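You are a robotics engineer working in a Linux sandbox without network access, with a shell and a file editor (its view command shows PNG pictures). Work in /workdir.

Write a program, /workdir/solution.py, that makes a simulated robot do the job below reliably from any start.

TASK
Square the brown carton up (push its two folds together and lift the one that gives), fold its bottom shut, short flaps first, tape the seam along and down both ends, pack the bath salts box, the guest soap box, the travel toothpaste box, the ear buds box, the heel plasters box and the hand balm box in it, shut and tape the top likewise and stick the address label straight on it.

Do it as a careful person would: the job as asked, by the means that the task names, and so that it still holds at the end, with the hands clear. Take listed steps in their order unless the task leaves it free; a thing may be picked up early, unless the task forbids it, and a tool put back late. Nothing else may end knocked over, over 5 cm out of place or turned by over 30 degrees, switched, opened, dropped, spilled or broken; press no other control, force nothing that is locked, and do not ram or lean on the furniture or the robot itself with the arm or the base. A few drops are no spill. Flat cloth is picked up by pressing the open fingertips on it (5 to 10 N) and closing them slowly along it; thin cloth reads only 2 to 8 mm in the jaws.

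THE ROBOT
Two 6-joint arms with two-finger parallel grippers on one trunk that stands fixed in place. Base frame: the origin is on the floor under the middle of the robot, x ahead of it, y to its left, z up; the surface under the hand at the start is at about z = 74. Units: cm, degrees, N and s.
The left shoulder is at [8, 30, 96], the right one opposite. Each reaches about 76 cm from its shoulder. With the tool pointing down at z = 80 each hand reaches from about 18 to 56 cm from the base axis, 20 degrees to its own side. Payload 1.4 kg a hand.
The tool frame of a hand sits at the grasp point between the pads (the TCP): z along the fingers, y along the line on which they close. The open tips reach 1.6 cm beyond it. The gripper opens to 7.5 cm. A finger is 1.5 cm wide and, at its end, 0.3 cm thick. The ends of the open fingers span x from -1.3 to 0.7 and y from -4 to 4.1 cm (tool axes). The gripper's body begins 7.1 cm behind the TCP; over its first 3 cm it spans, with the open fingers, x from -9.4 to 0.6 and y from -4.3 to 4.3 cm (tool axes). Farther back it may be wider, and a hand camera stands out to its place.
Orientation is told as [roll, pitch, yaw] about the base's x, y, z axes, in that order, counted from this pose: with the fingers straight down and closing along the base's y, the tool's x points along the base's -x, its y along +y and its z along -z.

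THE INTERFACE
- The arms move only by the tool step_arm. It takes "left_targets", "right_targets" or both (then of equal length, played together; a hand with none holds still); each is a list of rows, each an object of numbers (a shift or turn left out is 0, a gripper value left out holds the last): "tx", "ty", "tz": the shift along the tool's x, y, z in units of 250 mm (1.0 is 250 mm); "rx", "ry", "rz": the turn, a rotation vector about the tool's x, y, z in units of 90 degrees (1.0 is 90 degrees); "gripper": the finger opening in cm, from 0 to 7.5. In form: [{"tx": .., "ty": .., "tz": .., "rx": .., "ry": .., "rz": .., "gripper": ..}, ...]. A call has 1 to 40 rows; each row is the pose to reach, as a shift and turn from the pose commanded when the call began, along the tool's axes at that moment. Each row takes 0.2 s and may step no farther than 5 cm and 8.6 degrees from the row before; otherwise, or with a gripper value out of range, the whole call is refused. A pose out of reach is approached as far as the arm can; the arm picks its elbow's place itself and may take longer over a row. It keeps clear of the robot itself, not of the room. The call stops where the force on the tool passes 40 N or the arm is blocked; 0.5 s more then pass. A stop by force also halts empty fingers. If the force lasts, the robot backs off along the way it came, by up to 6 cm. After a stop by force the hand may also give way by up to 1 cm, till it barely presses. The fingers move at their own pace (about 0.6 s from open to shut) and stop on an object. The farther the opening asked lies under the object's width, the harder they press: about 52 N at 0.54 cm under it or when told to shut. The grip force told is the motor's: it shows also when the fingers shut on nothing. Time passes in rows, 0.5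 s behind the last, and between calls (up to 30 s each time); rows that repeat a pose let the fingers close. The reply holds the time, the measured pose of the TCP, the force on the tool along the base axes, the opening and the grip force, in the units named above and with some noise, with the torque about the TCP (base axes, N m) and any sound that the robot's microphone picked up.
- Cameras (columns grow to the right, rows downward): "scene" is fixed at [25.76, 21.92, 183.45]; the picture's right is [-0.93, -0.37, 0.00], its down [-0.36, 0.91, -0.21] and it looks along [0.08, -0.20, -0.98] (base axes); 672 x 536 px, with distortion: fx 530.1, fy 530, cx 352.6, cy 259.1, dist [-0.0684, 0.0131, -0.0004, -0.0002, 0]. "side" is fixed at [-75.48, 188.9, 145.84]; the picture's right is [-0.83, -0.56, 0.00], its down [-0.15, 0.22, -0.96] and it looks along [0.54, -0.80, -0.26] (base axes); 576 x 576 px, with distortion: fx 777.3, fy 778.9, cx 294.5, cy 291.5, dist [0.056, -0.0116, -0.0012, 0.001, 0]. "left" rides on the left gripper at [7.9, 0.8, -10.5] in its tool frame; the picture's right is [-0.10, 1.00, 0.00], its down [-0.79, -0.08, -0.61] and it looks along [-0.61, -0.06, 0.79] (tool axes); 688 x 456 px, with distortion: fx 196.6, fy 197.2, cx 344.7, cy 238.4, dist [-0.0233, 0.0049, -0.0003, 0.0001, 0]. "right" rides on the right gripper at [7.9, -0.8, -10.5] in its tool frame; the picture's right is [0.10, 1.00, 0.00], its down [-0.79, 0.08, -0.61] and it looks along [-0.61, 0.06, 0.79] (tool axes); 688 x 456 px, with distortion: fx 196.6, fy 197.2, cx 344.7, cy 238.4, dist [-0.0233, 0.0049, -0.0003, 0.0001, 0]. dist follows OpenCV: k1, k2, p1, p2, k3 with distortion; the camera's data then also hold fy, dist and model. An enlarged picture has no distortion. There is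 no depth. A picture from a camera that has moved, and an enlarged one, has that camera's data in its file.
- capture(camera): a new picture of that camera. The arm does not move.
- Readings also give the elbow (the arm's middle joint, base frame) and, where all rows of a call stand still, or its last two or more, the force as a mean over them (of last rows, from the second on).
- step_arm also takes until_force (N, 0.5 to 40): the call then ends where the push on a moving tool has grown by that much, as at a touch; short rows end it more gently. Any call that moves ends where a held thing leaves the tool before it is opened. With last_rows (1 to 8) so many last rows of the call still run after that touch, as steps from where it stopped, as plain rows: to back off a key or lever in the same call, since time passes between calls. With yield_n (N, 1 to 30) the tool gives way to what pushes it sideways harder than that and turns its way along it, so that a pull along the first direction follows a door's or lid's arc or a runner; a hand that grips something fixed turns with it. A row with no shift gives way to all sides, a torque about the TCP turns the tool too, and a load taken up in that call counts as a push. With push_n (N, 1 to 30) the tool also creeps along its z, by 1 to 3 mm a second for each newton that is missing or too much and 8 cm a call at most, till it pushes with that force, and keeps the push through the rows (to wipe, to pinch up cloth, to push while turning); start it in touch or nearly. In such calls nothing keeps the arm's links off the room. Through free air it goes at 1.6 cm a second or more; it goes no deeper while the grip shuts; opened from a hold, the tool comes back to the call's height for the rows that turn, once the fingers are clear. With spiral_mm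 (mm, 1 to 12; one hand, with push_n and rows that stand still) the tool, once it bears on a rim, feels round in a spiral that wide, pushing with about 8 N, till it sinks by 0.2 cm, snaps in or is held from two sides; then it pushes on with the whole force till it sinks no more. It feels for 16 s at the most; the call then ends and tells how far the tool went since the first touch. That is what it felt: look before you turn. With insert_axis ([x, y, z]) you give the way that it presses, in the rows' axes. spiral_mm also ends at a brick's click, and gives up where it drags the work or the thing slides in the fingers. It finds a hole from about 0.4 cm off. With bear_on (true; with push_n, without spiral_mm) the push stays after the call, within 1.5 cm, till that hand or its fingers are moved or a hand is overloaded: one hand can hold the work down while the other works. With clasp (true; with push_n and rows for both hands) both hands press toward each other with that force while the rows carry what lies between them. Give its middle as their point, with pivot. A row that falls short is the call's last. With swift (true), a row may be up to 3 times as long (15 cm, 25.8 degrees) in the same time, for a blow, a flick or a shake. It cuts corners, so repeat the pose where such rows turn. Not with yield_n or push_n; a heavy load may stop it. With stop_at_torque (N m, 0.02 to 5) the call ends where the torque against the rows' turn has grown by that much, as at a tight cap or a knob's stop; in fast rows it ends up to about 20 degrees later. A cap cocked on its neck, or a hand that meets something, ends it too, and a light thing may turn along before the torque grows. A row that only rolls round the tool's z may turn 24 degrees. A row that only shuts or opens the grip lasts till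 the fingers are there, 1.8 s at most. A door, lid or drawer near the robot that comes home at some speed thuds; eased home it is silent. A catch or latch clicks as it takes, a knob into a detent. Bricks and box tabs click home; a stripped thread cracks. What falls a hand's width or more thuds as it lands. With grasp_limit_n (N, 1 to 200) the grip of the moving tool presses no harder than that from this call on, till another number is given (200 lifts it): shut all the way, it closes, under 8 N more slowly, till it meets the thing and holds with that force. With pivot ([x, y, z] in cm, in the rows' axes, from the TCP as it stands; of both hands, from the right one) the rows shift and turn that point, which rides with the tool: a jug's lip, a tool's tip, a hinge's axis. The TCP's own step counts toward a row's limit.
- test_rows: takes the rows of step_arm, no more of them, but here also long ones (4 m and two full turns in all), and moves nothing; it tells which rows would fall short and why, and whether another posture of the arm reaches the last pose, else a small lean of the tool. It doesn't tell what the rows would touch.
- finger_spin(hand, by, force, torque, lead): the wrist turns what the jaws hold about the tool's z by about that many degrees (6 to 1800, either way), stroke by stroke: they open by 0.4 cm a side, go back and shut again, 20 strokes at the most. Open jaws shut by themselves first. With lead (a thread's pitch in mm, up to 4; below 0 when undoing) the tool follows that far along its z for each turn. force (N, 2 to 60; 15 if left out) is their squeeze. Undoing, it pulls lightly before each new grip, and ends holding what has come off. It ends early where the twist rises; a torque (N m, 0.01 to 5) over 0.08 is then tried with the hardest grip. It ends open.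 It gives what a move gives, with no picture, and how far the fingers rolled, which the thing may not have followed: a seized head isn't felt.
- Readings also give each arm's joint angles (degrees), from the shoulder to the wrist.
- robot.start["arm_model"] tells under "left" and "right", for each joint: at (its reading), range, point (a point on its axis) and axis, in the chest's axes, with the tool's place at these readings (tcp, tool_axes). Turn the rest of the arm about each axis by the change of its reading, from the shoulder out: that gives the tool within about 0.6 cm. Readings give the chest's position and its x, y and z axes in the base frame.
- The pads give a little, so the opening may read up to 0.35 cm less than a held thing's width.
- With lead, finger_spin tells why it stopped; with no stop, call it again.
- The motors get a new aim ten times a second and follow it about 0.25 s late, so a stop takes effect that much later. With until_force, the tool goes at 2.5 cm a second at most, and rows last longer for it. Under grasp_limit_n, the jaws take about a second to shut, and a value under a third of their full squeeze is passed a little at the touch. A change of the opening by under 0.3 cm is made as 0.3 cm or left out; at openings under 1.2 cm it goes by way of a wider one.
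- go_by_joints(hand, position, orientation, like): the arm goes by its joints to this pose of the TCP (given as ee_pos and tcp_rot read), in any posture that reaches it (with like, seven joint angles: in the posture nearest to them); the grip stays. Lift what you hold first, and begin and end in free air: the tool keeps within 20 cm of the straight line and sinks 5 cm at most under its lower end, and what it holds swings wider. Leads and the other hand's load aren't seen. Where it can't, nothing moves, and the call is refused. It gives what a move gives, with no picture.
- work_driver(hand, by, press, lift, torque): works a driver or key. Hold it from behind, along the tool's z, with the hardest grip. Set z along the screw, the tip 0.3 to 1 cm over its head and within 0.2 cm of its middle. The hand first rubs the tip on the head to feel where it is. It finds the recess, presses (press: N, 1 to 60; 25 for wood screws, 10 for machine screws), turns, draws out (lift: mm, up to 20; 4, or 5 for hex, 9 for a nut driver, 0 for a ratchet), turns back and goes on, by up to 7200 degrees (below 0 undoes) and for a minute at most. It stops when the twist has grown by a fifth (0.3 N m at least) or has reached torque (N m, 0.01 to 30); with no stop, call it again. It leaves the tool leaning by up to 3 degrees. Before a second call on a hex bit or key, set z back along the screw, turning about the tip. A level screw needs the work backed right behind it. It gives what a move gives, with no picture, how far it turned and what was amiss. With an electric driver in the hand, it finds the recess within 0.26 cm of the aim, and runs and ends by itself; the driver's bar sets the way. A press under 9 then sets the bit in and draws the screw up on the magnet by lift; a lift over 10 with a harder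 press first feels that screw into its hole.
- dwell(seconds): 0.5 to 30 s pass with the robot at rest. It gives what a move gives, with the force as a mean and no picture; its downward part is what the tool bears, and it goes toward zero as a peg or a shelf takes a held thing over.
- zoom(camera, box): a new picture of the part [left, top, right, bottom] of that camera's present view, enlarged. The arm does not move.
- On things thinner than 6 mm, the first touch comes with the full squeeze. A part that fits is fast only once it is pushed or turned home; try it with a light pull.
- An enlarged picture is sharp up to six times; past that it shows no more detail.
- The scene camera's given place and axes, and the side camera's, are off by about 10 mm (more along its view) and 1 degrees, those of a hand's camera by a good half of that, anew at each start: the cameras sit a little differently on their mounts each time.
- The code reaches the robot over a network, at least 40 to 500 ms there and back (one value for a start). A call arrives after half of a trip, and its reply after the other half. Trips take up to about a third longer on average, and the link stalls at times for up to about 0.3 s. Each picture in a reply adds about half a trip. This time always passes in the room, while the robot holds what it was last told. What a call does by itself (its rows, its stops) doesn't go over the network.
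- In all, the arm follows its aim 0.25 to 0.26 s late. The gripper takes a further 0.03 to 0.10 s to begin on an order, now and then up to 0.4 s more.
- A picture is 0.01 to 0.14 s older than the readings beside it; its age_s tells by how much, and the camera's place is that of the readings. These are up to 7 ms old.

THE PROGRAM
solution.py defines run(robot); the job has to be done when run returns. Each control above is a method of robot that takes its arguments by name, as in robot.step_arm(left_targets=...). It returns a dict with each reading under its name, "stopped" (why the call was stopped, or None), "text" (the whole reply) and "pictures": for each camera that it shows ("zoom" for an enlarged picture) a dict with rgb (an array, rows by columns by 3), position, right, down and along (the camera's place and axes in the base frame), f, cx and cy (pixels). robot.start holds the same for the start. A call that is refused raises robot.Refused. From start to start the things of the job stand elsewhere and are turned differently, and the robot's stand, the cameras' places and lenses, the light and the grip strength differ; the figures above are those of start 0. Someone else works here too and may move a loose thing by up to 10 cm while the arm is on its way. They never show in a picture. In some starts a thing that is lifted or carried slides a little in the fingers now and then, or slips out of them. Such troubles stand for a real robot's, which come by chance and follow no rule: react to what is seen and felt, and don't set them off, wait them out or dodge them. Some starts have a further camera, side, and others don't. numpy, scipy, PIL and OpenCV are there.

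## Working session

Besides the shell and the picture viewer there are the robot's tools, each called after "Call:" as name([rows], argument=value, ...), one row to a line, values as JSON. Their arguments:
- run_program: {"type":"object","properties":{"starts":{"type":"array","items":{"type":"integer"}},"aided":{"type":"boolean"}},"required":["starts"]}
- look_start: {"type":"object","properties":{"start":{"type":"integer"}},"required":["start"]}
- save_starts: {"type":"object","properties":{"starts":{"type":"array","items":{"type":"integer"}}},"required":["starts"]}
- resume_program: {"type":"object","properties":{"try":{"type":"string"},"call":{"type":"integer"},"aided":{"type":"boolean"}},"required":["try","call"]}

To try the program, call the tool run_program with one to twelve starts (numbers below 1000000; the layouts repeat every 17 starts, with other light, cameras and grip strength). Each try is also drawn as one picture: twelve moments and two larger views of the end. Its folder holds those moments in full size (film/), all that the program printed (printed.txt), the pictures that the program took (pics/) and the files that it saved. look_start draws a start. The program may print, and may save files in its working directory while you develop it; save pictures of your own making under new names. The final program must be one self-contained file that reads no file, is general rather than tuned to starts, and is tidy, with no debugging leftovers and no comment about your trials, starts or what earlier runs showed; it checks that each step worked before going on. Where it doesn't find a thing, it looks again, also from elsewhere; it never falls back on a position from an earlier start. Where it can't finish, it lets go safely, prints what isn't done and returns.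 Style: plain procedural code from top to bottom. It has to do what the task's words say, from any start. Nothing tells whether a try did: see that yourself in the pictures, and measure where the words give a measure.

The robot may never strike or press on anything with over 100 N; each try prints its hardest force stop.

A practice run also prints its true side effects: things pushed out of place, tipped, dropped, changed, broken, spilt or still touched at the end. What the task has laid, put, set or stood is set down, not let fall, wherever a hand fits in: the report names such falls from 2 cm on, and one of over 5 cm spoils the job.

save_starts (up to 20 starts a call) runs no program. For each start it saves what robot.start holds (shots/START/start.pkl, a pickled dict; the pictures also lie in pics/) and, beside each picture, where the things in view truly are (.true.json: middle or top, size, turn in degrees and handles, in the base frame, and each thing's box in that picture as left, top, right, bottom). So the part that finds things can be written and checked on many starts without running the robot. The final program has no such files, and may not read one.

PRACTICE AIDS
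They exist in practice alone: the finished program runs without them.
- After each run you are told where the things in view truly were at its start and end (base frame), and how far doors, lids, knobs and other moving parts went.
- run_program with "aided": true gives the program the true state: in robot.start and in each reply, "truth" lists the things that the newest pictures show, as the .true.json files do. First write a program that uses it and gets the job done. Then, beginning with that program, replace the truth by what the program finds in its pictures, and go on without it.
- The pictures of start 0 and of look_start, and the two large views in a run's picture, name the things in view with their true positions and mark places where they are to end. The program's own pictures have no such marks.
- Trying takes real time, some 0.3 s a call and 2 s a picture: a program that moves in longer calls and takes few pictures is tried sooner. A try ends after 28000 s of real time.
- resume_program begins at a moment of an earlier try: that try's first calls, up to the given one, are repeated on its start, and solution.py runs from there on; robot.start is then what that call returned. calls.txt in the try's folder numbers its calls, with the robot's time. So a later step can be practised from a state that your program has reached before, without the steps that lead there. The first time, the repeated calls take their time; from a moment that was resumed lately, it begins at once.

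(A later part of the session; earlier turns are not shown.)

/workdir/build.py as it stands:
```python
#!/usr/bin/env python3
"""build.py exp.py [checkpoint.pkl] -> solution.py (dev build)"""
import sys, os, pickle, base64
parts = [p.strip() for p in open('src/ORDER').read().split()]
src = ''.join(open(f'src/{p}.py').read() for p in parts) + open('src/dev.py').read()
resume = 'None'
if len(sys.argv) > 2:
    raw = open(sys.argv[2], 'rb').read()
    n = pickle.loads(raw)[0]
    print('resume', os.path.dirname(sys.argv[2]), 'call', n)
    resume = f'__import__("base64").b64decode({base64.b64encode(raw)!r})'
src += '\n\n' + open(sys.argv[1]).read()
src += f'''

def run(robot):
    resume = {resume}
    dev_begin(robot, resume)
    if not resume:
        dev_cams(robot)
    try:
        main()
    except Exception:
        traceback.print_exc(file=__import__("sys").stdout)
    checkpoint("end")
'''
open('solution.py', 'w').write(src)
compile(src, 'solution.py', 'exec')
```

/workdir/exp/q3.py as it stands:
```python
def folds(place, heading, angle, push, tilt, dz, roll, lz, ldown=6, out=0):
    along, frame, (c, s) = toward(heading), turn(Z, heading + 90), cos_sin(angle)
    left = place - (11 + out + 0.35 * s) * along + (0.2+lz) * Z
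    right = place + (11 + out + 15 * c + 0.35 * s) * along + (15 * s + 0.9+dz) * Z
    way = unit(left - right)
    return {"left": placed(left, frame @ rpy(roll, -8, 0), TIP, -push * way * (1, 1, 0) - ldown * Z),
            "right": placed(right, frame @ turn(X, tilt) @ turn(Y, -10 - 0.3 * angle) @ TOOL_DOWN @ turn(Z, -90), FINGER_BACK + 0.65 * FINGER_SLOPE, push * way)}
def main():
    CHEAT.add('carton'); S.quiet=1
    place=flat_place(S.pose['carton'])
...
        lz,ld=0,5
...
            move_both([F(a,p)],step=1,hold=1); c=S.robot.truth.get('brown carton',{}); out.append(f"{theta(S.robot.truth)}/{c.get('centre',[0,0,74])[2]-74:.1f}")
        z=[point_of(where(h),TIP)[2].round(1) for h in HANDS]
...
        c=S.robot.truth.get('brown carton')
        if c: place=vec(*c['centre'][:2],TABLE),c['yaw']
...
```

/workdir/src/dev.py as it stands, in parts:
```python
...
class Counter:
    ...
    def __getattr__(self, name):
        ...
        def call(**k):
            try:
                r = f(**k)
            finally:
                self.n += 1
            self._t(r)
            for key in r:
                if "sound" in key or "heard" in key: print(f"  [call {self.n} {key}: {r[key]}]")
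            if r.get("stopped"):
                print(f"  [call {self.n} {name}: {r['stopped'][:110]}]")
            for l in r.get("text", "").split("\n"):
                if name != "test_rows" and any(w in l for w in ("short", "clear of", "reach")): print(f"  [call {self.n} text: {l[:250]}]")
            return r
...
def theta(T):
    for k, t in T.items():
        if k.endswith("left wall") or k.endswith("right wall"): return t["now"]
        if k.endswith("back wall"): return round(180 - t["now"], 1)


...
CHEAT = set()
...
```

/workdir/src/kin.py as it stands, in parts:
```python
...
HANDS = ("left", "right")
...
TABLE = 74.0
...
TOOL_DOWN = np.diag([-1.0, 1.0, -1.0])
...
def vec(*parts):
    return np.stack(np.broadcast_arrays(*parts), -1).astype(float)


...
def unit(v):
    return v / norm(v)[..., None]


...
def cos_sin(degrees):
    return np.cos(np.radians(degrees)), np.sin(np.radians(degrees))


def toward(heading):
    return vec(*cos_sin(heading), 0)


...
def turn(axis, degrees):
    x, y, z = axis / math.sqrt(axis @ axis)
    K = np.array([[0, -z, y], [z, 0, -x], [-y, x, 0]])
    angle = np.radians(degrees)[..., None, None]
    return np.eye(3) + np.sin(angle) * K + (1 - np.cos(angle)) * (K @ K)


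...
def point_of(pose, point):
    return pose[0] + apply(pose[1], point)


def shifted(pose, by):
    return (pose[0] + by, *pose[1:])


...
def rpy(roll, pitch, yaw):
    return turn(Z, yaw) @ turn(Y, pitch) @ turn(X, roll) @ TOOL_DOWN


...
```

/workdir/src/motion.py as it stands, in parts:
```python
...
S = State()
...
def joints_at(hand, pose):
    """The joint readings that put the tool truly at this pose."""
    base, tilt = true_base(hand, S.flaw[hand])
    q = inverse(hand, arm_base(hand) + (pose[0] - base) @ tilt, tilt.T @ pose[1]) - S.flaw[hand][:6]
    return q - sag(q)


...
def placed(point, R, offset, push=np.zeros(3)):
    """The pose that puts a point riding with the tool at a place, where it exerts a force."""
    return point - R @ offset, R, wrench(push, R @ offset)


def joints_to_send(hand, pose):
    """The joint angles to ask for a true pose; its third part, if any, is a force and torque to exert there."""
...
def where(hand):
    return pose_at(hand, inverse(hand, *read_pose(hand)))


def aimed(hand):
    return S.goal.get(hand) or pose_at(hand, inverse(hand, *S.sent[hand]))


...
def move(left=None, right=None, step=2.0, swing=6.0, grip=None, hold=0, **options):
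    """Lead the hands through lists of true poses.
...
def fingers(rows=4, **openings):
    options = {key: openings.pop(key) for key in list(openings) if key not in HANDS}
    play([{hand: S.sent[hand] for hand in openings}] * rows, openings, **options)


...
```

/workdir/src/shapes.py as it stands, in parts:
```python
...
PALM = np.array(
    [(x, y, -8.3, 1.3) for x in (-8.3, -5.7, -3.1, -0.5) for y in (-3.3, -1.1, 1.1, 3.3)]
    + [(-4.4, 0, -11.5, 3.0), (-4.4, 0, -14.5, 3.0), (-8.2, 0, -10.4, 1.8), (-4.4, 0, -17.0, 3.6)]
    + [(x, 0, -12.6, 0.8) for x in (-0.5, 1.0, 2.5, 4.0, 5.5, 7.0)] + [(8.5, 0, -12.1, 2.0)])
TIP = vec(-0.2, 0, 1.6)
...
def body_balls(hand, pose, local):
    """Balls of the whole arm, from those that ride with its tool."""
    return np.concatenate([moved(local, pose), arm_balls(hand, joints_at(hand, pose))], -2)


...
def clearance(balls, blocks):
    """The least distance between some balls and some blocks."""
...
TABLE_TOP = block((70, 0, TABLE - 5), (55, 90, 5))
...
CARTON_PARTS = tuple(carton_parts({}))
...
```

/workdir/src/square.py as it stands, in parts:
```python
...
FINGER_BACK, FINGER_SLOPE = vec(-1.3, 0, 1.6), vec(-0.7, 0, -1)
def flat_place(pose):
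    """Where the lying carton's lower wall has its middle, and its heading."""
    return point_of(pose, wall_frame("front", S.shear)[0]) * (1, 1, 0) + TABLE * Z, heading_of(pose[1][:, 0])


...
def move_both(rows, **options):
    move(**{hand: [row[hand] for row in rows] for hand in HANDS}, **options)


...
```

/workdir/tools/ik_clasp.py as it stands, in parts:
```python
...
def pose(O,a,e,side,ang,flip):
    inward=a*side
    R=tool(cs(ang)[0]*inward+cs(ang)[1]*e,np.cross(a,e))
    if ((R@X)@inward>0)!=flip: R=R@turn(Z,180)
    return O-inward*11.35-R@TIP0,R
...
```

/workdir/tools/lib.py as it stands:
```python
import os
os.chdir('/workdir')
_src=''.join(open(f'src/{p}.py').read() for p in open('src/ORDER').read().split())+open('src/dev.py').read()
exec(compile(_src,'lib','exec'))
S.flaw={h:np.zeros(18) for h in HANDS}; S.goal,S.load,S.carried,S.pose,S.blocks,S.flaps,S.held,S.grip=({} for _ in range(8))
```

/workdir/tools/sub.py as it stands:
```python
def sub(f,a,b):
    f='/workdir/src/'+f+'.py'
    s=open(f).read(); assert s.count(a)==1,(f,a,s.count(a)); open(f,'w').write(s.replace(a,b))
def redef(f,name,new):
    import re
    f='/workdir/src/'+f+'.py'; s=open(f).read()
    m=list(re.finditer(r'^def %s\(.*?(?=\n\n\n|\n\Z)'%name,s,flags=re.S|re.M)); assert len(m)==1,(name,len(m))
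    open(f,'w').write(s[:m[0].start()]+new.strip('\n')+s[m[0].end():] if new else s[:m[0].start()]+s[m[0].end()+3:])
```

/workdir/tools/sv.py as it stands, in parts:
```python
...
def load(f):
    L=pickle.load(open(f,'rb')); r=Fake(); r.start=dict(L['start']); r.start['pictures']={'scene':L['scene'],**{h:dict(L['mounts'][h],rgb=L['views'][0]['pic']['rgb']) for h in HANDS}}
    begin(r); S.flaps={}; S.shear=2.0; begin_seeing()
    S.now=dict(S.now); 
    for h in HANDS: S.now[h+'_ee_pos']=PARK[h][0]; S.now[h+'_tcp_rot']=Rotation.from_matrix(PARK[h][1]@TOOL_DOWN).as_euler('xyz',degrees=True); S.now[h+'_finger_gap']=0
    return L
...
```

Call:
resume_program(try="runs/081_start5", call=178, aided=true)

```text
start 5: the program ran to its end; ended at 559 s after 84 calls; force stops 0; side effects: parcel left is still touched; picture: runs/084_start5/film.png
truly, at the start (base frame, cm): brown carton middle [50.3, 3.5, 74.2], turned -90.0 degrees; bath salts box middle [52.3, 31.6, 76.0], turned -140.0 degrees; brown carton inside top [45.8, 3.5, 81.8], turned -90.0 degrees; guest soap box middle [43.6, 20.6, 75.5], turned 149.0 degrees; travel toothpaste box middle [70.2, 3.2, 75.4], turned -93.0 degrees; ear buds box middle [60.4, -30.4, 75.9], turned 28.0 degrees; heel plasters box middle [54.5, 46.1, 75.2], turned -149.0 degrees; hand balm box middle [46.7, -31.2, 76.0], turned -75.0 degrees; address label middle [69.8, 25.5, 81.5], turned -74.0 degrees; brown carton back bottom flap middle [41.3, -11.5, 75.1], turned to 0.0 degrees (shut 90.0, open 0.0); brown carton right bottom flap middle [41.7, -15.0, 74.4], turned to -0.0 degrees (shut 90.0, open 0.0); brown carton back wall middle [50.2, -11.5, 75.1], turned to 178.0 degrees (shut 90.0, open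 0.0); brown carton front bottom flap middle [41.4, 3.5, 74.2], turned to 0.0 degrees (shut 90.0, open 0.0); brown carton left bottom flap middle [41.8, 7.0, 74.8], turned to 0.0 degrees (shut 90.0, open 0.0); brown carton left wall middle [50.3, 7.0, 74.8], turned to 2.0 degrees (shut 90.0, open 0.0); brown carton back top flap middle [59.1, -11.5, 75.1], turned to 0.0 degrees (shut 90.0, open 0.0)
truly, at the end (base frame, cm): brown carton middle [44.8, 16.2, 74.2], turned -86.0 degrees; bath salts box middle [52.3, 32.1, 76.0], turned -142.0 degrees; brown carton inside top [40.4, 15.9, 81.8], turned -86.0 degrees; guest soap box middle [40.0, 39.8, 75.5], turned -163.0 degrees; travel toothpaste box middle [52.7, 56.0, 75.4], turned 23.0 degrees; ear buds box middle [63.6, -35.9, 75.9], turned -7.0 degrees; heel plasters box middle [54.5, 46.1, 75.2], turned -149.0 degrees; hand balm box middle [48.1, -36.0, 76.0], turned 172.0 degrees; address label middle [69.8, 25.5, 81.5], turned -74.0 degrees; brown carton left wall middle [44.6, 19.7, 74.8], turned to 2.0 degrees (shut 90.0, open 0.0); brown carton left bottom flap middle [36.1, 19.1, 74.8], turned to 0.0 degrees (shut 90.0, open 0.0); brown carton left top flap middle [53.0, 20.4, 74.8], turned to 0.1 degrees (shut 90.0, open 0.0); brown carton front bottom flap middle [36.0, 15.6, 74.2], turned to 0.0 degrees (shut 90.0, open 0.0); brown carton front top flap middle [53.7, 16.9, 74.2], turned to 0.0 degrees (shut 90.0, open 0.0); brown carton right wall middle [46.2, -2.2, 74.4], turned to 2.0 degrees (shut 90.0, open 0.0); brown carton right bottom flap middle [37.7, -2.8, 74.4], turned to 0.0 degrees (shut 90.0, open 0.0)
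truly, parts that move: brown carton back bottom flap turns from 90 (shut) to 0 (open) degrees: 0 at the start, 0 to 0 on the way, 0 at the end; brown carton right bottom flap turns from 90 (shut) to 0 (open) degrees: -0 at the start, -0 to -0 on the way, 0 at the end; brown carton back wall turns from 90 (shut) to 0 (open) degrees: 178 at the start, 174.1 to 178 on the way, 178 at the end; brown carton front bottom flap turns from 90 (shut) to 0 (open) degrees: 0 at the start, 0 to 0 on the way, 0 at the end; brown carton left bottom flap turns from 90 (shut) to 0 (open) degrees: 0 at the start, 0 to 0 on the way, 0 at the end; brown carton left wall turns from 90 (shut) to 0 (open) degrees: 2 at the start, 2 to 5.9 on the way, 2 at the end; brown carton back top flap turns from 90 (shut) to 0 (open) degrees: 0 at the start, 0 to 0 on the way, 0 at the end; brown carton right wall turns from 90 (shut) to 0 (open) degrees: 2 at the start, 2 to 5.9 on the way, 2 at the end
(15, -0.6, -30, 0, 6) [74.1, 74.1] 2.0/0.2 2.0/0.3 4.2/0.2 4.1/0.2 4.0/0.2 2.0
(15, 0, -30, 0, 6) [74.1, 74.3] 2.0/0.3 2.0/0.6 2.0/0.5 2.0/0.5 2.0/0.5 2.0
(15, 0.4, -30, 0, 6) [74.1, 74.7] 2.0/0.2 2.0/0.2 2.0/0.2 2.0/0.2 2.0/0.2 2.0
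(5, -0.6, -30, 0, 6) [74.1, 73.9] 2.0/0.2 2.0/0.4 5.9/0.2 5.8/0.2 5.7/0.2 2.0
(5, 0, -30, 0, 6) [74.1, 74.0] 2.0/0.4 2.0/0.7 2.0/0.7 2.0/0.7 2.0/0.7 2.0
(5, 0.4, -30, 0, 6) [74.1, 74.4] 2.0/0.4 2.0/0.7 2.0/0.7 2.0/0.7 2.0/0.6 2.0
(-5, -0.3, -30, 0, 6) [74.1, 74.1] 2.0/0.3 2.0/0.4 2.0/0.3 2.0/0.3 2.0/0.3 2.0
(25, -0.3, -30, 0, 6) [74.1, 74.3] 2.0/0.2 3.1/0.2 3.1/0.2 2.7/0.2 2.2/0.2 2.0
(10, -0.3, -15, 0, 6) [74.2, 74.1] 2.0/0.2 2.0/0.5 2.0/0.5 2.0/0.5 2.0/0.5 2.0
(10, -0.3, -45, 0, 6) [74.1, 74.1] 2.0/0.2 2.0/0.5 5.9/0.2 5.9/0.2 5.9/0.2 2.0
(10, -0.3, -30, 0.3, 0) [77.1, 74.1] 2.0/0.2 2.0/0.2 2.0/0.2 2.0/0.2 2.0/0.2 2.0
(10, -0.3, -30, 0, 1) [75.2, 74.9] 2.0/0.3 2.0/0.2 2.0/0.2 2.0/0.2 2.0/0.2 2.0
== checkpoint end at call 262 t=558.9
```

```bash
cd /workdir; python3 - <<'E'
s=open('exp/q3.py').read()
a=s.index("    for tilt,dz")
s=s[:a]+'''    home=vec(47.5,0,TABLE),-90.
    for roll,tilt,dz in itertools.product((-45,-55,-30),(15,5),(-.7,-.3,.1)):
        lz,ld=0,5
        F=lambda a,p,at=home,**k: folds(*at,a,p,tilt,dz,roll,lz,**{'ldown':ld,**k})
        move_both([{h:shifted(p,2*Z) for h,p in F(2,0,place,out=1.5,ldown=0).items()},F(2,0,place,out=1.5),F(2,8,place),F(2,10,ldown=1)],step=0.8); out=[]
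        for a,p in ((2,14),(9,14),(9,18),(9,24)):
            move_both([F(a,p)],step=1,hold=1); c=S.robot.truth.get('brown carton',{}); out.append(f"{theta(S.robot.truth)}/{c.get('centre',[0,0,74])[2]-74:.1f}")
        z=[point_of(where(h),TIP)[2].round(1) for h in HANDS]
        move_both([F(2,12),F(2,0,out=2.5,ldown=0)],step=1)
        c=S.robot.truth.get('brown carton')
        if c: place=vec(*c['centre'][:2],TABLE),c['yaw']
        print((roll,tilt,dz),z,*out,c and c['centre'][1])
'''
open('exp/q3.py','w').write(s)
E
python3 build.py exp/q3.py runs/081_start5/ck_pre.pkl
```

```text
resume runs/081_start5 call 178
```

Call:
resume_program(try="runs/081_start5", call=178, aided=true)

```text
start 5: the program ran to its end; ended at 377 s after 1 calls; force stops 1, the hardest at 40 N; side effects: none; picture: runs/085_start5/film.png
truly, at the start (base frame, cm): brown carton middle [50.3, 3.5, 74.2], turned -90.0 degrees; bath salts box middle [52.3, 31.6, 76.0], turned -140.0 degrees; brown carton inside top [45.8, 3.5, 81.8], turned -90.0 degrees; guest soap box middle [43.6, 20.6, 75.5], turned 149.0 degrees; travel toothpaste box middle [70.2, 3.2, 75.4], turned -93.0 degrees; ear buds box middle [60.4, -30.4, 75.9], turned 28.0 degrees; heel plasters box middle [54.5, 46.1, 75.2], turned -149.0 degrees; hand balm box middle [46.7, -31.2, 76.0], turned -75.0 degrees; address label middle [69.8, 25.5, 81.5], turned -74.0 degrees; brown carton back bottom flap middle [41.3, -11.5, 75.1], turned to 0.0 degrees (shut 90.0, open 0.0); brown carton right bottom flap middle [41.7, -15.0, 74.4], turned to -0.0 degrees (shut 90.0, open 0.0); brown carton back wall middle [50.2, -11.5, 75.1], turned to 178.0 degrees (shut 90.0, open 0.0); brown carton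 front bottom flap middle [41.4, 3.5, 74.2], turned to 0.0 degrees (shut 90.0, open 0.0); brown carton left bottom flap middle [41.8, 7.0, 74.8], turned to 0.0 degrees (shut 90.0, open 0.0); brown carton left wall middle [50.3, 7.0, 74.8], turned to 2.0 degrees (shut 90.0, open 0.0); brown carton back top flap middle [59.1, -11.5, 75.1], turned to 0.0 degrees (shut 90.0, open 0.0)
truly, at the end (base frame, cm): brown carton middle [47.4, 0.8, 74.2], turned -83.0 degrees; bath salts box middle [52.3, 31.6, 76.0], turned -140.0 degrees; brown carton inside top [43.0, 0.2, 81.8], turned -83.0 degrees; guest soap box middle [40.0, 39.8, 75.5], turned -163.0 degrees; travel toothpaste box middle [52.7, 56.0, 75.4], turned 23.0 degrees; ear buds box middle [63.6, -35.9, 75.9], turned -7.0 degrees; heel plasters box middle [54.5, 46.1, 75.2], turned -149.0 degrees; hand balm box middle [48.1, -36.0, 76.0], turned 172.0 degrees; address label middle [69.8, 25.5, 81.5], turned -74.0 degrees; brown carton left wall middle [47.0, 4.3, 74.8], turned to 2.0 degrees (shut 90.0, open 0.0); brown carton right wall middle [49.6, -17.6, 74.4], turned to 2.0 degrees (shut 90.0, open 0.0); brown carton left bottom flap middle [38.5, 3.2, 74.8], turned to 0.0 degrees (shut 90.0, open 0.0); brown carton left top flap middle [55.4, 5.3, 74.8], turned to 0.0 degrees (shut 90.0, open 0.0); brown carton right bottom flap middle [41.2, -18.6, 74.4], turned to -0.0 degrees (shut 90.0, open 0.0); brown carton right top flap middle [58.1, -16.6, 74.4], turned to -0.0 degrees (shut 90.0, open 0.0); brown carton back wall middle [49.2, -14.1, 75.1], turned to 178.0 degrees (shut 90.0, open 0.0)
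truly, parts that move: brown carton back bottom flap turns from 90 (shut) to 0 (open) degrees: 0 at the start, 0 to 0 on the way, 0 at the end; brown carton right bottom flap turns from 90 (shut) to 0 (open) degrees: -0 at the start, -0 to -0 on the way, -0 at the end; brown carton back wall turns from 90 (shut) to 0 (open) degrees: 178 at the start, 178 to 178 on the way, 178 at the end; brown carton front bottom flap turns from 90 (shut) to 0 (open) degrees: 0 at the start, 0 to 0 on the way, 0 at the end; brown carton left bottom flap turns from 90 (shut) to 0 (open) degrees: 0 at the start, 0 to 0 on the way, 0 at the end; brown carton left wall turns from 90 (shut) to 0 (open) degrees: 2 at the start, 2 to 2 on the way, 2 at the end; brown carton back top flap turns from 90 (shut) to 0 (open) degrees: 0 at the start, 0 to 0 on the way, 0 at the end; brown carton right wall turns from 90 (shut) to 0 (open) degrees: 2 at the start, 2 to 2 on the way, 2 at the end
  [call 179 step_arm: stopped in row 16 (left hand): the force on the tool passed its limit at 40 N (the readings are from after the]
Traceback (most recent call last):
  File "solution.py", line 2643, in run
    main()
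    ~~~~^^
  File "solution.py", line 2627, in main
    move_both([{h:shifted(p,2*Z) for h,p in F(2,0,place,out=1.5,ldown=0).items()},F(2,0,place,out=1.5),F(2,8,place),F(2,10,ldown=1)],step=0.8); out=[]
    ~~~~~~~~~^^^^^^^^^^^^^^^^^^^^^^^^^^^^^^^^^^^^^^^^^^^^^^^^^^^^^^^^^^^^^^^^^^^^^^^^^^^^^^^^^^^^^^^^^^^^^^^^^^^^^^^^^^^^^^^^^^^^^^^^^^^^^^^^^
  File "solution.py", line 1596, in move_both
    move(**{hand: [row[hand] for row in rows] for hand in HANDS}, **options)
    ~~~~^^^^^^^^^^^^^^^^^^^^^^^^^^^^^^^^^^^^^^^^^^^^^^^^^^^^^^^^^^^^^^^^^^^^
  File "solution.py", line 317, in move
    play(rows + rows[-1:] * hold, grip, **options)
    ~~~~^^^^^^^^^^^^^^^^^^^^^^^^^^^^^^^^^^^^^^^^^^
  File "solution.py", line 339, in play
    raise Trouble("a move was stopped")
<run_path>.Trouble: a move was stopped
== checkpoint end at call 179 t=376.6
```

```bash
cd /workdir; cat >> tools/sv.py <<'E'
def load_ck(f):
    n,d=pickle.load(open(f,'rb')); S.__dict__.update(d); return n
E
cat > tmp/t7.py <<'E'
exec(open('/workdir/tools/sv.py').read()); load_ck('runs/081_start5/ck_pre.pkl')
exec(open('exp/q3.py').read().split('def main')[0])
for place in (flat_place(S.pose['carton']),(vec(47.5,0,74),-90.),(vec(47.5,-4,74),-90.),(vec(47.5,5,74),-90.)):
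 for roll in (-30,-38,-45,-55):
    p=folds(*place,2,0,15,0,roll,0,out=1.5)['left']; q=joints_at('left',p); b=body_balls('left',p,PALM)
    print(roll,q.round(0),clearance(b,[TABLE_TOP]).round(1),{k[:5]:clearance(b,v).round(1) for k,v in S.blocks.items() if clearance(b,v)<4 and k not in CARTON_PARTS}, (joints_to_send('left',folds(*place,2,20,15,0,roll,0)['left'])-q).round())
E
python3 tmp/t7.py; grep -o "row 16.*" runs/085_start5/printed.txt | head -2
```

```text
-30 [-10.  46. 100.  18.  28. -19.] 5.8 {} [-7.  1. -2. -7. 11. -5.]
-38 [ -7.  47. 102.  13.  37. -17.] 4.7 {} [-7.  1. -1. -6.  9. -5.]
-45 [ -5.  49. 103.  10.  44. -16.] 3.6 {'bath ': 3.1} [-7.  1. -1. -6.  7. -5.]
-55 [ -2.  53. 103.   5.  55. -15.] 1.9 {'bath ': 2.1} [-7.  1. -0. -5.  4. -4.]
-30 [-10.  51.  89.  27.  30. -12.] 5.8 {} [-8.  2. -1. -5. 12. -5.]
-38 [ -8.  52.  90.  24.  38. -10.] 4.7 {} [-8.  1. -0. -5. 10. -5.]
-45 [-6. 55. 90. 23. 46. -8.] 3.6 {} [-8.  1.  0. -4.  8. -5.]
-55 [-3. 59. 88. 21. 56. -5.] 1.9 {'bath ': 2.7} [-8.  1.  1. -5.  5. -5.]
-30 [-15.  52.  87.  25.  29. -17.] 5.8 {} [-8.  2. -2. -7. 11. -5.]
-38 [-13.  53.  89.  21.  37. -16.] 4.7 {} [-8.  2. -1. -6.  9. -5.]
-45 [-11.  55.  90.  18.  45. -15.] 3.6 {} [-8.  1. -1. -5.  7. -4.]
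-55 [ -8.  58.  90.  13.  55. -13.] 1.9 {} [-8.  1.  0. -5.  4. -4.]
-30 [-4. 50. 90. 30. 31. -5.] 5.8 {'bath ': 2.8} [-8.  1.  0. -4. 12. -5.]
-38 [-1. 53. 89. 30. 40. -2.] 4.7 {'bath ': 1.4} [-8.  1.  1. -3. 10. -5.]
-45 [ 1. 55. 88. 30. 47.  1.] 3.6 {'bath ': 0.2} [-8.  1.  2. -3.  9. -5.]
-55 [ 4. 60. 84. 33. 57.  6.] 1.9 {'bath ': -1.1} [-8.  1.  2. -4.  6. -5.]
row 16 (left hand): the force on the tool passed its limit at 40 N (the readings are from after the]
```

View /workdir/runs/085_start5/film.png

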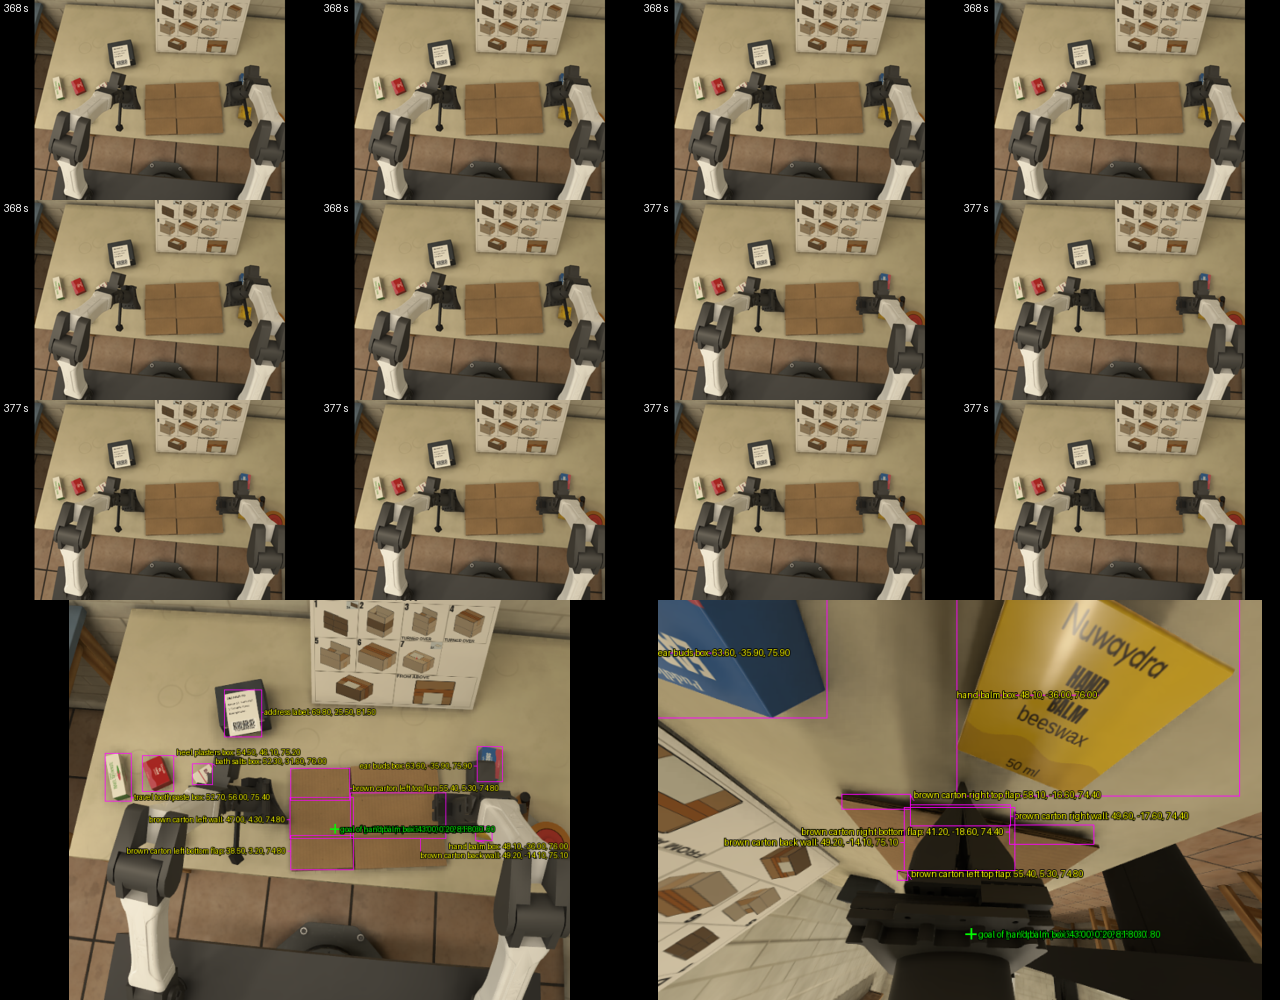

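```bash
cd /workdir; python3 - <<'E'
exec(open('/workdir/tools/sub.py').read())
sub('dev','''{r['stopped'][:110]}]")''','''{r['stopped'][:70]} F {r.get('left_ft_force')} {r.get('right_ft_force')}]")''')
s=open('exp/q3.py').read()
s=s.replace("F(2,0,place,out=1.5),F(2,8,place),F(2,10,ldown=1)]","F(2,0,place,out=1.5,ldown=2),F(2,0,place,out=1.5,ldown=0.5),F(2,8,place,ldown=0.5),F(2,10,ldown=0.5)]").replace("lz,ld=0,5","lz,ld=0,3").replace("(-45,-55,-30)","(-45,-30,-55)")
s=s.replace("move_both([F(2,12),F(2,0,out=2.5,ldown=0)],step=1)","move_both([F(2,12,ldown=0),F(2,0,out=2.5,ldown=0)],step=1)")
open('exp/q3.py','w').write(s)
E
python3 build.py exp/q3.py runs/081_start5/ck_pre.pkl
```

```text
resume runs/081_start5 call 178
```

Call:
resume_program(try="runs/081_start5", call=178, aided=true)

```text
start 5: the program ran to its end; ended at 684 s after 116 calls; force stops 0; side effects: parcel left is still touched; picture: runs/086_start5/film.png
truly, at the start (base frame, cm): brown carton middle [50.3, 3.5, 74.2], turned -90.0 degrees; bath salts box middle [52.3, 31.6, 76.0], turned -140.0 degrees; brown carton inside top [45.8, 3.5, 81.8], turned -90.0 degrees; guest soap box middle [43.6, 20.6, 75.5], turned 149.0 degrees; travel toothpaste box middle [70.2, 3.2, 75.4], turned -93.0 degrees; ear buds box middle [60.4, -30.4, 75.9], turned 28.0 degrees; heel plasters box middle [54.5, 46.1, 75.2], turned -149.0 degrees; hand balm box middle [46.7, -31.2, 76.0], turned -75.0 degrees; address label middle [69.8, 25.5, 81.5], turned -74.0 degrees; brown carton back bottom flap middle [41.3, -11.5, 75.1], turned to 0.0 degrees (shut 90.0, open 0.0); brown carton right bottom flap middle [41.7, -15.0, 74.4], turned to -0.0 degrees (shut 90.0, open 0.0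); brown carton back wall middle [50.2, -11.5, 75.1], turned to 178.0 degrees (shut 90.0, open 0.0); brown carton front bottom flap middle [41.4, 3.5, 74.2], turned to 0.0 degrees (shut 90.0, open 0.0); brown carton left bottom flap middle [41.8, 7.0, 74.8], turned to 0.0 degrees (shut 90.0, open 0.0); brown carton left wall middle [50.3, 7.0, 74.8], turned to 2.0 degrees (shut 90.0, open 0.0); brown carton back top flap middle [59.1, -11.5, 75.1], turned to 0.0 degrees (shut 90.0, open 0.0)
truly, at the end (base frame, cm): brown carton middle [47.6, 8.5, 74.2], turned -98.0 degrees; bath salts box middle [56.7, 25.5, 76.0], turned -98.0 degrees; brown carton inside top [43.2, 9.1, 81.8], turned -98.0 degrees; guest soap box middle [40.0, 39.8, 75.5], turned -163.0 degrees; travel toothpaste box middle [52.7, 56.0, 75.4], turned 23.0 degrees; ear buds box middle [63.6, -35.9, 75.9], turned -7.0 degrees; heel plasters box middle [54.5, 46.1, 75.2], turned -149.0 degrees; hand balm box middle [48.1, -36.0, 76.0], turned 172.0 degrees; address label middle [69.8, 25.5, 81.5], turned -74.0 degrees; brown carton left wall middle [48.1, 12.0, 74.8], turned to 2.0 degrees (shut 90.0, open 0.0); brown carton left bottom flap middle [39.7, 13.2, 74.8], turned to 0.1 degrees (shut 90.0, open 0.0); brown carton front bottom flap middle [38.8, 9.8, 74.2], turned to 0.0 degrees (shut 90.0, open 0.0); brown carton left top flap middle [56.5, 10.7, 74.8], turned to 0.0 degrees (shut 90.0, open 0.0); brown carton front top flap middle [56.4, 7.2, 74.2], turned to 0.0 degrees (shut 90.0, open 0.0); brown carton back wall middle [45.4, -6.4, 75.1], turned to 178.0 degrees (shut 90.0, open 0.0); red tape gun middle [42.8, -52.2, 76.9], turned 55.0 degrees
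truly, parts that move: brown carton back bottom flap turns from 90 (shut) to 0 (open) degrees: 0 at the start, 0 to 0 on the way, 0 at the end; brown carton right bottom flap turns from 90 (shut) to 0 (open) degrees: -0 at the start, -0 to -0 on the way, 0 at the end; brown carton back wall turns from 90 (shut) to 0 (open) degrees: 178 at the start, 174.6 to 178 on the way, 178 at the end; brown carton front bottom flap turns from 90 (shut) to 0 (open) degrees: 0 at the start, 0 to 0 on the way, 0 at the end; brown carton left bottom flap turns from 90 (shut) to 0 (open) degrees: 0 at the start, 0 to 0.1 on the way, 0.1 at the end; brown carton left wall turns from 90 (shut) to 0 (open) degrees: 2 at the start, 2 to 5.4 on the way, 2 at the end; brown carton back top flap turns from 90 (shut) to 0 (open) degrees: 0 at the start, 0 to 0 on the way, 0 at the end; brown carton right wall turns from 90 (shut) to 0 (open) degrees: 2 at the start, 2 to 5.4 on the way, 2 at the end
(-45, 15, -0.7) [77.5, 76.7] 2.0/0.2 2.0/0.2 2.0/0.2 2.0/0.2 5.9
(-45, 15, -0.3) [74.3, 75.3] 2.0/0.2 2.0/0.5 5.4/0.2 5.4/0.2 -0.2
(-45, 15, 0.1) [77.1, 77.2] 2.0/0.2 2.0/0.2 2.0/0.2 2.0/0.2 6.0
(-45, 5, -0.7) [74.7, 75.3] 2.0/0.2 2.0/0.4 2.0/0.5 2.0/0.5 -0.3
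(-45, 5, -0.3) [77.1, 76.6] 2.0/0.2 2.0/0.2 2.0/0.2 2.0/0.2 6.1
(-45, 5, 0.1) [77.2, 76.9] 2.0/0.2 2.0/0.2 2.0/0.2 2.0/0.2 6.3
(-30, 15, -0.7) [78.2, 76.6] 2.0/0.2 2.0/0.2 2.0/0.2 2.0/0.2 12.6
(-30, 15, -0.3) [77.9, 77.1] 2.0/0.2 2.0/0.2 2.0/0.2 2.0/0.2 13.3
(-30, 15, 0.1) [77.9, 77.4] 2.0/0.2 2.0/0.2 2.0/0.2 2.0/0.2 9.0
(-30, 5, -0.7) [74.4, 75.2] 2.0/0.2 2.0/0.4 2.1/0.4 4.6/0.2 -0.2
(-30, 5, -0.3) [78.0, 76.7] 2.0/0.2 2.0/0.2 2.0/0.2 2.0/0.2 9.0
(-30, 5, 0.1) [78.0, 77.0] 2.0/0.2 2.0/0.2 2.0/0.2 2.0/0.2 15.3
(-55, 15, -0.7) [76.3, 76.8] 2.0/0.2 2.0/0.2 2.0/0.2 2.0/0.2 12.3
(-55, 15, -0.3) [76.4, 77.0] 2.0/0.2 2.0/0.2 2.0/0.2 2.0/0.2 12.8
(-55, 15, 0.1) [76.4, 77.3] 2.0/0.2 2.0/0.2 2.0/0.2 2.0/0.2 11.2
(-55, 5, -0.7) [76.3, 76.2] 2.0/0.2 2.0/0.2 2.0/0.2 2.0/0.2 12.3
(-55, 5, -0.3) [76.3, 76.7] 2.0/0.2 2.0/0.2 2.0/0.2 2.0/0.2 12.4
(-55, 5, 0.1) [76.3, 77.0] 2.0/0.2 2.0/0.2 2.0/0.2 2.0/0.2 8.5
== checkpoint end at call 294 t=683.6
```

```bash
cd /workdir; cat > exp/q3.py <<'E'
def folds(place, heading, angle, push, tilt, dz, roll, lean, ldown=6, out=0):
    along, frame, (c, s) = toward(heading), turn(Z, heading + 90), cos_sin(angle)
    left = place - (11 + out + 0.35 * s) * along + 0.2 * Z
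    right = place + (11 + out + 15 * c + 0.35 * s) * along + (15 * s + 0.9+dz) * Z
    way = unit(left - right)
    return {"left": placed(left, frame @ rpy(roll, -lean, 0), TIP, -push * way * (1, 1, 0) - ldown * Z),
            "right": placed(right, frame @ turn(X, tilt) @ turn(Y, -10 - 0.3 * angle) @ TOOL_DOWN @ turn(Z, -90), FINGER_BACK + 0.65 * FINGER_SLOPE, push * way)}
def main():
    CHEAT.add('carton'); S.quiet=1
    place=flat_place(S.pose['carton'])
    for (r0,r1),(tilt,dz) in itertools.product(((-20,-20),(-15,-35),(-28,-28),(-12,-12)),((15,-.6),(5,-.6),(15,-.1),(5,-.1))):
        F=lambda a,p,roll=r1,**k: folds(*place,a,p,tilt,dz,roll,0,**k)
        move_both([{h:shifted(p,2*Z) for h,p in F(2,0,r0,out=1,ldown=0).items()},F(2,0,r0,out=1,ldown=4),F(2,8,r0,ldown=4)],step=0.8); out=[]
        for a,p in ((2,10),(9,14),(9,18),(9,24)):
            move_both([F(a,p)],step=1,hold=1); c=S.robot.truth.get('brown carton',{}); out.append(f"{theta(S.robot.truth)}/{c.get('centre',[0,0,74])[2]-74:.1f}")
        z=[point_of(where(h),TIP)[2].round(1) for h in HANDS]
        move_both([F(2,12,ldown=3)],step=1)
        if abs(place[0][1])>2:
            place=vec(47.5,0,TABLE),-90.; move_both([F(2,12,ldown=3)],step=1)
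        move_both([F(2,0,ldown=0),F(2,0,out=2,ldown=0)],step=1)
        c=S.robot.truth.get('brown carton')
        if c: place=vec(*c['centre'][:2],TABLE),c['yaw']
        print((r0,r1,tilt,dz),z,*out,c and c['centre'][1])
        if place[0][1]>8: break
E
python3 build.py exp/q3.py runs/081_start5/ck_pre.pkl
```

```text
resume runs/081_start5 call 178
```

Call:
resume_program(try="runs/081_start5", call=178, aided=true)

```text
start 5: the program ran to its end; ended at 592 s after 114 calls; force stops 0; side effects: none; picture: runs/087_start5/film.png
truly, at the start (base frame, cm): brown carton middle [50.3, 3.5, 74.2], turned -90.0 degrees; bath salts box middle [52.3, 31.6, 76.0], turned -140.0 degrees; brown carton inside top [45.8, 3.5, 81.8], turned -90.0 degrees; guest soap box middle [43.6, 20.6, 75.5], turned 149.0 degrees; travel toothpaste box middle [70.2, 3.2, 75.4], turned -93.0 degrees; ear buds box middle [60.4, -30.4, 75.9], turned 28.0 degrees; heel plasters box middle [54.5, 46.1, 75.2], turned -149.0 degrees; hand balm box middle [46.7, -31.2, 76.0], turned -75.0 degrees; address label middle [69.8, 25.5, 81.5], turned -74.0 degrees; brown carton back bottom flap middle [41.3, -11.5, 75.1], turned to 0.0 degrees (shut 90.0, open 0.0); brown carton right bottom flap middle [41.7, -15.0, 74.4], turned to -0.0 degrees (shut 90.0, open 0.0); brown carton back wall middle [50.2, -11.5, 75.1], turned to 178.0 degrees (shut 90.0, open 0.0); brown carton front bottom flap middle [41.4, 3.5, 74.2], turned to 0.0 degrees (shut 90.0, open 0.0); brown carton left bottom flap middle [41.8, 7.0, 74.8], turned to 0.0 degrees (shut 90.0, open 0.0); brown carton left wall middle [50.3, 7.0, 74.8], turned to 2.0 degrees (shut 90.0, open 0.0); brown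 carton back top flap middle [59.1, -11.5, 75.1], turned to 0.0 degrees (shut 90.0, open 0.0)
truly, at the end (base frame, cm): brown carton middle [47.3, -1.7, 74.2], turned -89.0 degrees; bath salts box middle [52.3, 31.6, 76.0], turned -140.0 degrees; brown carton inside top [42.8, -1.7, 81.8], turned -89.0 degrees; guest soap box middle [40.0, 39.8, 75.5], turned -163.0 degrees; travel toothpaste box middle [52.7, 56.0, 75.4], turned 23.0 degrees; ear buds box middle [63.6, -35.9, 75.9], turned -7.0 degrees; heel plasters box middle [54.5, 46.1, 75.2], turned -149.0 degrees; hand balm box middle [48.1, -36.0, 76.0], turned 172.0 degrees; address label middle [69.8, 25.5, 81.5], turned -74.0 degrees; brown carton left wall middle [47.3, 1.8, 74.8], turned to 2.0 degrees (shut 90.0, open 0.0); brown carton right wall middle [47.5, -20.2, 74.4], turned to 2.0 degrees (shut 90.0, open 0.0); brown carton left bottom flap middle [38.8, 1.7, 74.8], turned to 0.0 degrees (shut 90.0, open 0.0); brown carton left top flap middle [55.7, 1.9, 74.8], turned to 0.0 degrees (shut 90.0, open 0.0); brown carton right bottom flap middle [39.0, -20.3, 74.4], turned to -0.0 degrees (shut 90.0, open 0.0); brown carton right top flap middle [56.0, -20.1, 74.4], turned to 0.0 degrees (shut 90.0, open 0.0); brown carton back wall middle [47.5, -16.7, 75.1], turned to 178.0 degrees (shut 90.0, open 0.0)
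truly, parts that move: brown carton back bottom flap turns from 90 (shut) to 0 (open) degrees: 0 at the start, 0 to 0 on the way, 0 at the end; brown carton right bottom flap turns from 90 (shut) to 0 (open) degrees: -0 at the start, -0 to -0 on the way, -0 at the end; brown carton back wall turns from 90 (shut) to 0 (open) degrees: 178 at the start, 173.4 to 178 on the way, 178 at the end; brown carton front bottom flap turns from 90 (shut) to 0 (open) degrees: 0 at the start, 0 to 0.1 on the way, 0.1 at the end; brown carton left bottom flap turns from 90 (shut) to 0 (open) degrees: 0 at the start, 0 to 0 on the way, 0 at the end; brown carton left wall turns from 90 (shut) to 0 (open) degrees: 2 at the start, 2 to 6.6 on the way, 2 at the end; brown carton back top flap turns from 90 (shut) to 0 (open) degrees: 0 at the start, 0 to 0 on the way, 0 at the end; brown carton right wall turns from 90 (shut) to 0 (open) degrees: 2 at the start, 2 to 6.6 on the way, 2 at the end
(-20, -20, 15, -0.6) [74.3, 74.9] 2.0/0.2 2.0/0.4 2.0/0.4 2.0/0.4 -0.1
(-20, -20, 5, -0.6) [74.1, 75.1] 2.0/0.2 2.0/0.5 2.0/0.5 6.2/0.2 -0.6
(-20, -20, 15, -0.1) [74.1, 75.3] 2.0/0.2 2.0/0.5 2.0/0.5 5.9/0.2 -0.6
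(-20, -20, 5, -0.1) [74.1, 75.4] 2.0/0.2 2.0/0.5 2.0/0.5 5.6/0.2 -0.7
(-15, -35, 15, -0.6) [74.2, 74.8] 2.0/0.3 2.0/0.5 2.0/0.5 2.0/0.5 -1.6
(-15, -35, 5, -0.6) [74.2, 75.0] 2.0/0.2 2.0/0.6 2.0/0.6 2.0/0.6 -2.0
(-15, -35, 15, -0.1) [74.2, 75.2] 2.0/0.2 2.0/0.5 2.0/0.5 2.0/0.5 -2.0
(-15, -35, 5, -0.1) [74.2, 75.3] 2.0/0.2 2.0/0.5 2.0/0.5 2.0/0.5 -1.9
(-28, -28, 15, -0.6) [74.2, 75.0] 2.0/0.2 2.0/0.4 2.0/0.4 5.5/0.2 -2.8
(-28, -28, 5, -0.6) [74.2, 75.2] 2.0/0.2 2.0/0.5 2.0/0.5 6.6/0.2 -0.7
(-28, -28, 15, -0.1) [74.1, 75.4] 2.0/0.2 2.0/0.5 2.0/0.5 6.0/0.2 -0.9
(-28, -28, 5, -0.1) [74.1, 75.8] 2.0/0.2 2.0/0.5 2.0/0.5 6.6/0.2 -1.0
(-12, -12, 15, -0.6) [74.0, 75.2] 2.0/0.2 2.0/0.5 2.0/0.5 5.9/0.2 -2.0
(-12, -12, 5, -0.6) [74.0, 75.3] 2.0/0.2 2.0/0.5 2.0/0.5 2.0/0.5 -2.2
(-12, -12, 15, -0.1) [74.0, 75.6] 2.0/0.2 2.0/0.6 2.0/0.5 2.0/0.5 -1.4
(-12, -12, 5, -0.1) [74.0, 75.6] 2.0/0.2 2.0/0.5 2.0/0.5 2.0/0.5 -1.7
== checkpoint end at call 292 t=592.4
```

```bash
cd /workdir; python3 - <<'E'
s=open('exp/q3.py').read()
s=s.replace("rpy(roll, -lean, 0), TIP,","rpy(roll, -lean, 0), TIP + 3.75 * Y,")
s=s.replace("    for (r0,r1),(tilt,dz) in itertools.product(((-20,-20),(-15,-35),(-28,-28),(-12,-12)),((15,-.6),(5,-.6),(15,-.1),(5,-.1))):","    move([shifted(aimed('left'),-3*Y+Z)]); fingers(left=7.5)\n    for r0,r1,(tilt,dz) in itertools.product((-33,-42,-24),(0,6),((12,-.5),(5,-.1),(20,-.3))):")
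s=s.replace("roll=r1,**k: folds(*place,a,p,tilt,dz,roll,0,**k)","roll=r0,**k: folds(*place,a,p,tilt,dz,roll,r1,**k)").replace("((2,10),(9,14),(9,18),(9,24))","((9,13),(9,16),(9,19),(9,24))").replace("point_of(where(h),TIP)[2]","point_of(where(h),TIP+3.75*Y*(h=='left'))[2]")
s=s.replace("F(2,0,r0,out=1,ldown=4),F(2,8,r0,ldown=4)","F(2,0,r0,out=1,ldown=2.5),F(2,8,r0,ldown=2.5)")
open('exp/q4.py','w').write(s)
E
python3 build.py exp/q4.py runs/081_start5/ck_pre.pkl
```

```text
resume runs/081_start5 call 178
```

Call:
resume_program(try="runs/081_start5", call=178, aided=true)

```text
start 5: the program ran to its end; ended at 617 s after 131 calls; force stops 0; side effects: parcel balm is still touched; picture: runs/088_start5/film.png
truly, at the start (base frame, cm): brown carton middle [50.3, 3.5, 74.2], turned -90.0 degrees; bath salts box middle [52.3, 31.6, 76.0], turned -140.0 degrees; brown carton inside top [45.8, 3.5, 81.8], turned -90.0 degrees; guest soap box middle [43.6, 20.6, 75.5], turned 149.0 degrees; travel toothpaste box middle [70.2, 3.2, 75.4], turned -93.0 degrees; ear buds box middle [60.4, -30.4, 75.9], turned 28.0 degrees; heel plasters box middle [54.5, 46.1, 75.2], turned -149.0 degrees; hand balm box middle [46.7, -31.2, 76.0], turned -75.0 degrees; address label middle [69.8, 25.5, 81.5], turned -74.0 degrees; brown carton back bottom flap middle [41.3, -11.5, 75.1], turned to 0.0 degrees (shut 90.0, open 0.0); brown carton right bottom flap middle [41.7, -15.0, 74.4], turned to -0.0 degrees (shut 90.0, open 0.0); brown carton back wall middle [50.2, -11.5, 75.1], turned to 178.0 degrees (shut 90.0, open 0.0); brown carton front bottom flap middle [41.4, 3.5, 74.2], turned to 0.0 degrees (shut 90.0, open 0.0); brown carton left bottom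 flap middle [41.8, 7.0, 74.8], turned to 0.0 degrees (shut 90.0, open 0.0); brown carton left wall middle [50.3, 7.0, 74.8], turned to 2.0 degrees (shut 90.0, open 0.0); brown carton back top flap middle [59.1, -11.5, 75.1], turned to 0.0 degrees (shut 90.0, open 0.0)
truly, at the end (base frame, cm): brown carton middle [47.9, -2.4, 74.2], turned -89.0 degrees; bath salts box middle [52.3, 31.6, 76.0], turned -140.0 degrees; brown carton inside top [43.4, -2.5, 81.8], turned -89.0 degrees; guest soap box middle [40.0, 39.8, 75.5], turned -163.0 degrees; travel toothpaste box middle [52.7, 56.0, 75.4], turned 23.0 degrees; ear buds box middle [63.6, -35.9, 75.9], turned -7.0 degrees; heel plasters box middle [54.5, 46.1, 75.2], turned -149.0 degrees; hand balm box middle [48.1, -36.1, 76.0], turned 172.0 degrees; address label middle [69.8, 25.5, 81.5], turned -74.0 degrees; brown carton left wall middle [47.8, 1.1, 74.8], turned to 2.0 degrees (shut 90.0, open 0.0); brown carton left bottom flap middle [39.3, 1.0, 74.8], turned to 0.0 degrees (shut 90.0, open 0.0); brown carton right wall middle [48.2, -20.9, 74.4], turned to 2.0 degrees (shut 90.0, open 0.0); brown carton left top flap middle [56.3, 1.2, 74.8], turned to 0.0 degrees (shut 90.0, open 0.0); brown carton front bottom flap middle [39.0, -2.6, 74.2], turned to 0.1 degrees (shut 90.0, open 0.0); brown carton right bottom flap middle [39.7, -21.1, 74.4], turned to -0.0 degrees (shut 90.0, open 0.0); brown carton right top flap middle [56.6, -20.8, 74.4], turned to -0.0 degrees (shut 90.0, open 0.0)
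truly, parts that move: brown carton back bottom flap turns from 90 (shut) to 0 (open) degrees: 0 at the start, 0 to 0 on the way, 0 at the end; brown carton right bottom flap turns from 90 (shut) to 0 (open) degrees: -0 at the start, -0 to -0 on the way, -0 at the end; brown carton back wall turns from 90 (shut) to 0 (open) degrees: 178 at the start, 173.2 to 178 on the way, 178 at the end; brown carton front bottom flap turns from 90 (shut) to 0 (open) degrees: 0 at the start, 0 to 0.1 on the way, 0.1 at the end; brown carton left bottom flap turns from 90 (shut) to 0 (open) degrees: 0 at the start, 0 to 0 on the way, 0 at the end; brown carton left wall turns from 90 (shut) to 0 (open) degrees: 2 at the start, 2 to 6.8 on the way, 2 at the end; brown carton back top flap turns from 90 (shut) to 0 (open) degrees: 0 at the start, 0 to 0 on the way, 0 at the end; brown carton right wall turns from 90 (shut) to 0 (open) degrees: 2 at the start, 2 to 6.8 on the way, 2 at the end
(-33, 0, 12, -0.5) [74.5, 75.1] 2.0/0.5 5.6/0.2 5.6/0.2 5.5/0.2 -0.1
(-33, 0, 5, -0.1) [74.4, 75.5] 2.0/0.5 5.9/0.2 5.9/0.2 5.9/0.2 -0.3
(-33, 0, 20, -0.3) [74.4, 75.2] 2.0/0.4 5.4/0.2 5.4/0.2 5.4/0.2 -1.0
(-33, 6, 12, -0.5) [74.4, 75.2] 2.0/0.5 5.9/0.2 5.9/0.2 5.9/0.2 -1.8
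(-33, 6, 5, -0.1) [74.3, 75.2] 2.0/0.6 2.0/0.6 2.0/0.5 2.0/0.5 -2.0
(-33, 6, 20, -0.3) [74.5, 75.1] 2.0/0.4 2.0/0.4 5.2/0.2 5.3/0.2 -2.7
(-42, 0, 12, -0.5) [74.4, 75.1] 2.0/0.5 5.7/0.2 5.7/0.2 5.7/0.2 -0.6
(-42, 0, 5, -0.1) [74.4, 75.7] 2.0/0.5 6.8/0.2 6.8/0.2 6.8/0.2 -0.8
(-42, 0, 20, -0.3) [74.2, 75.3] 2.0/0.5 2.0/0.5 2.0/0.5 5.9/0.2 -1.4
(-42, 6, 12, -0.5) [74.3, 75.2] 2.0/0.5 2.0/0.5 6.1/0.2 6.2/0.2 -2.0
(-42, 6, 5, -0.1) [74.3, 75.7] 2.0/0.5 2.0/0.5 6.6/0.2 6.7/0.2 -2.2
(-42, 6, 20, -0.3) [74.3, 75.4] 2.0/0.5 3.1/0.4 6.2/0.2 6.2/0.2 -1.2
(-24, 0, 12, -0.5) [74.2, 75.1] 2.0/0.5 2.0/0.5 2.0/0.5 2.0/0.5 -2.0
(-24, 0, 5, -0.1) [74.1, 75.7] 2.0/0.6 2.0/0.6 2.0/0.6 2.0/0.6 -2.3
(-24, 0, 20, -0.3) [74.2, 75.2] 2.0/0.5 2.0/0.5 2.0/0.5 5.5/0.2 -1.0
(-24, 6, 12, -0.5) [74.2, 75.2] 2.0/0.5 2.0/0.5 2.0/0.5 6.1/0.2 -1.7
(-24, 6, 5, -0.1) [74.2, 75.6] 2.0/0.5 2.0/0.6 2.0/0.5 6.7/0.2 -2.0
(-24, 6, 20, -0.3) [74.2, 75.2] 2.0/0.5 2.0/0.5 2.0/0.5 5.5/0.2 -2.4
== checkpoint end at call 309 t=616.7
```

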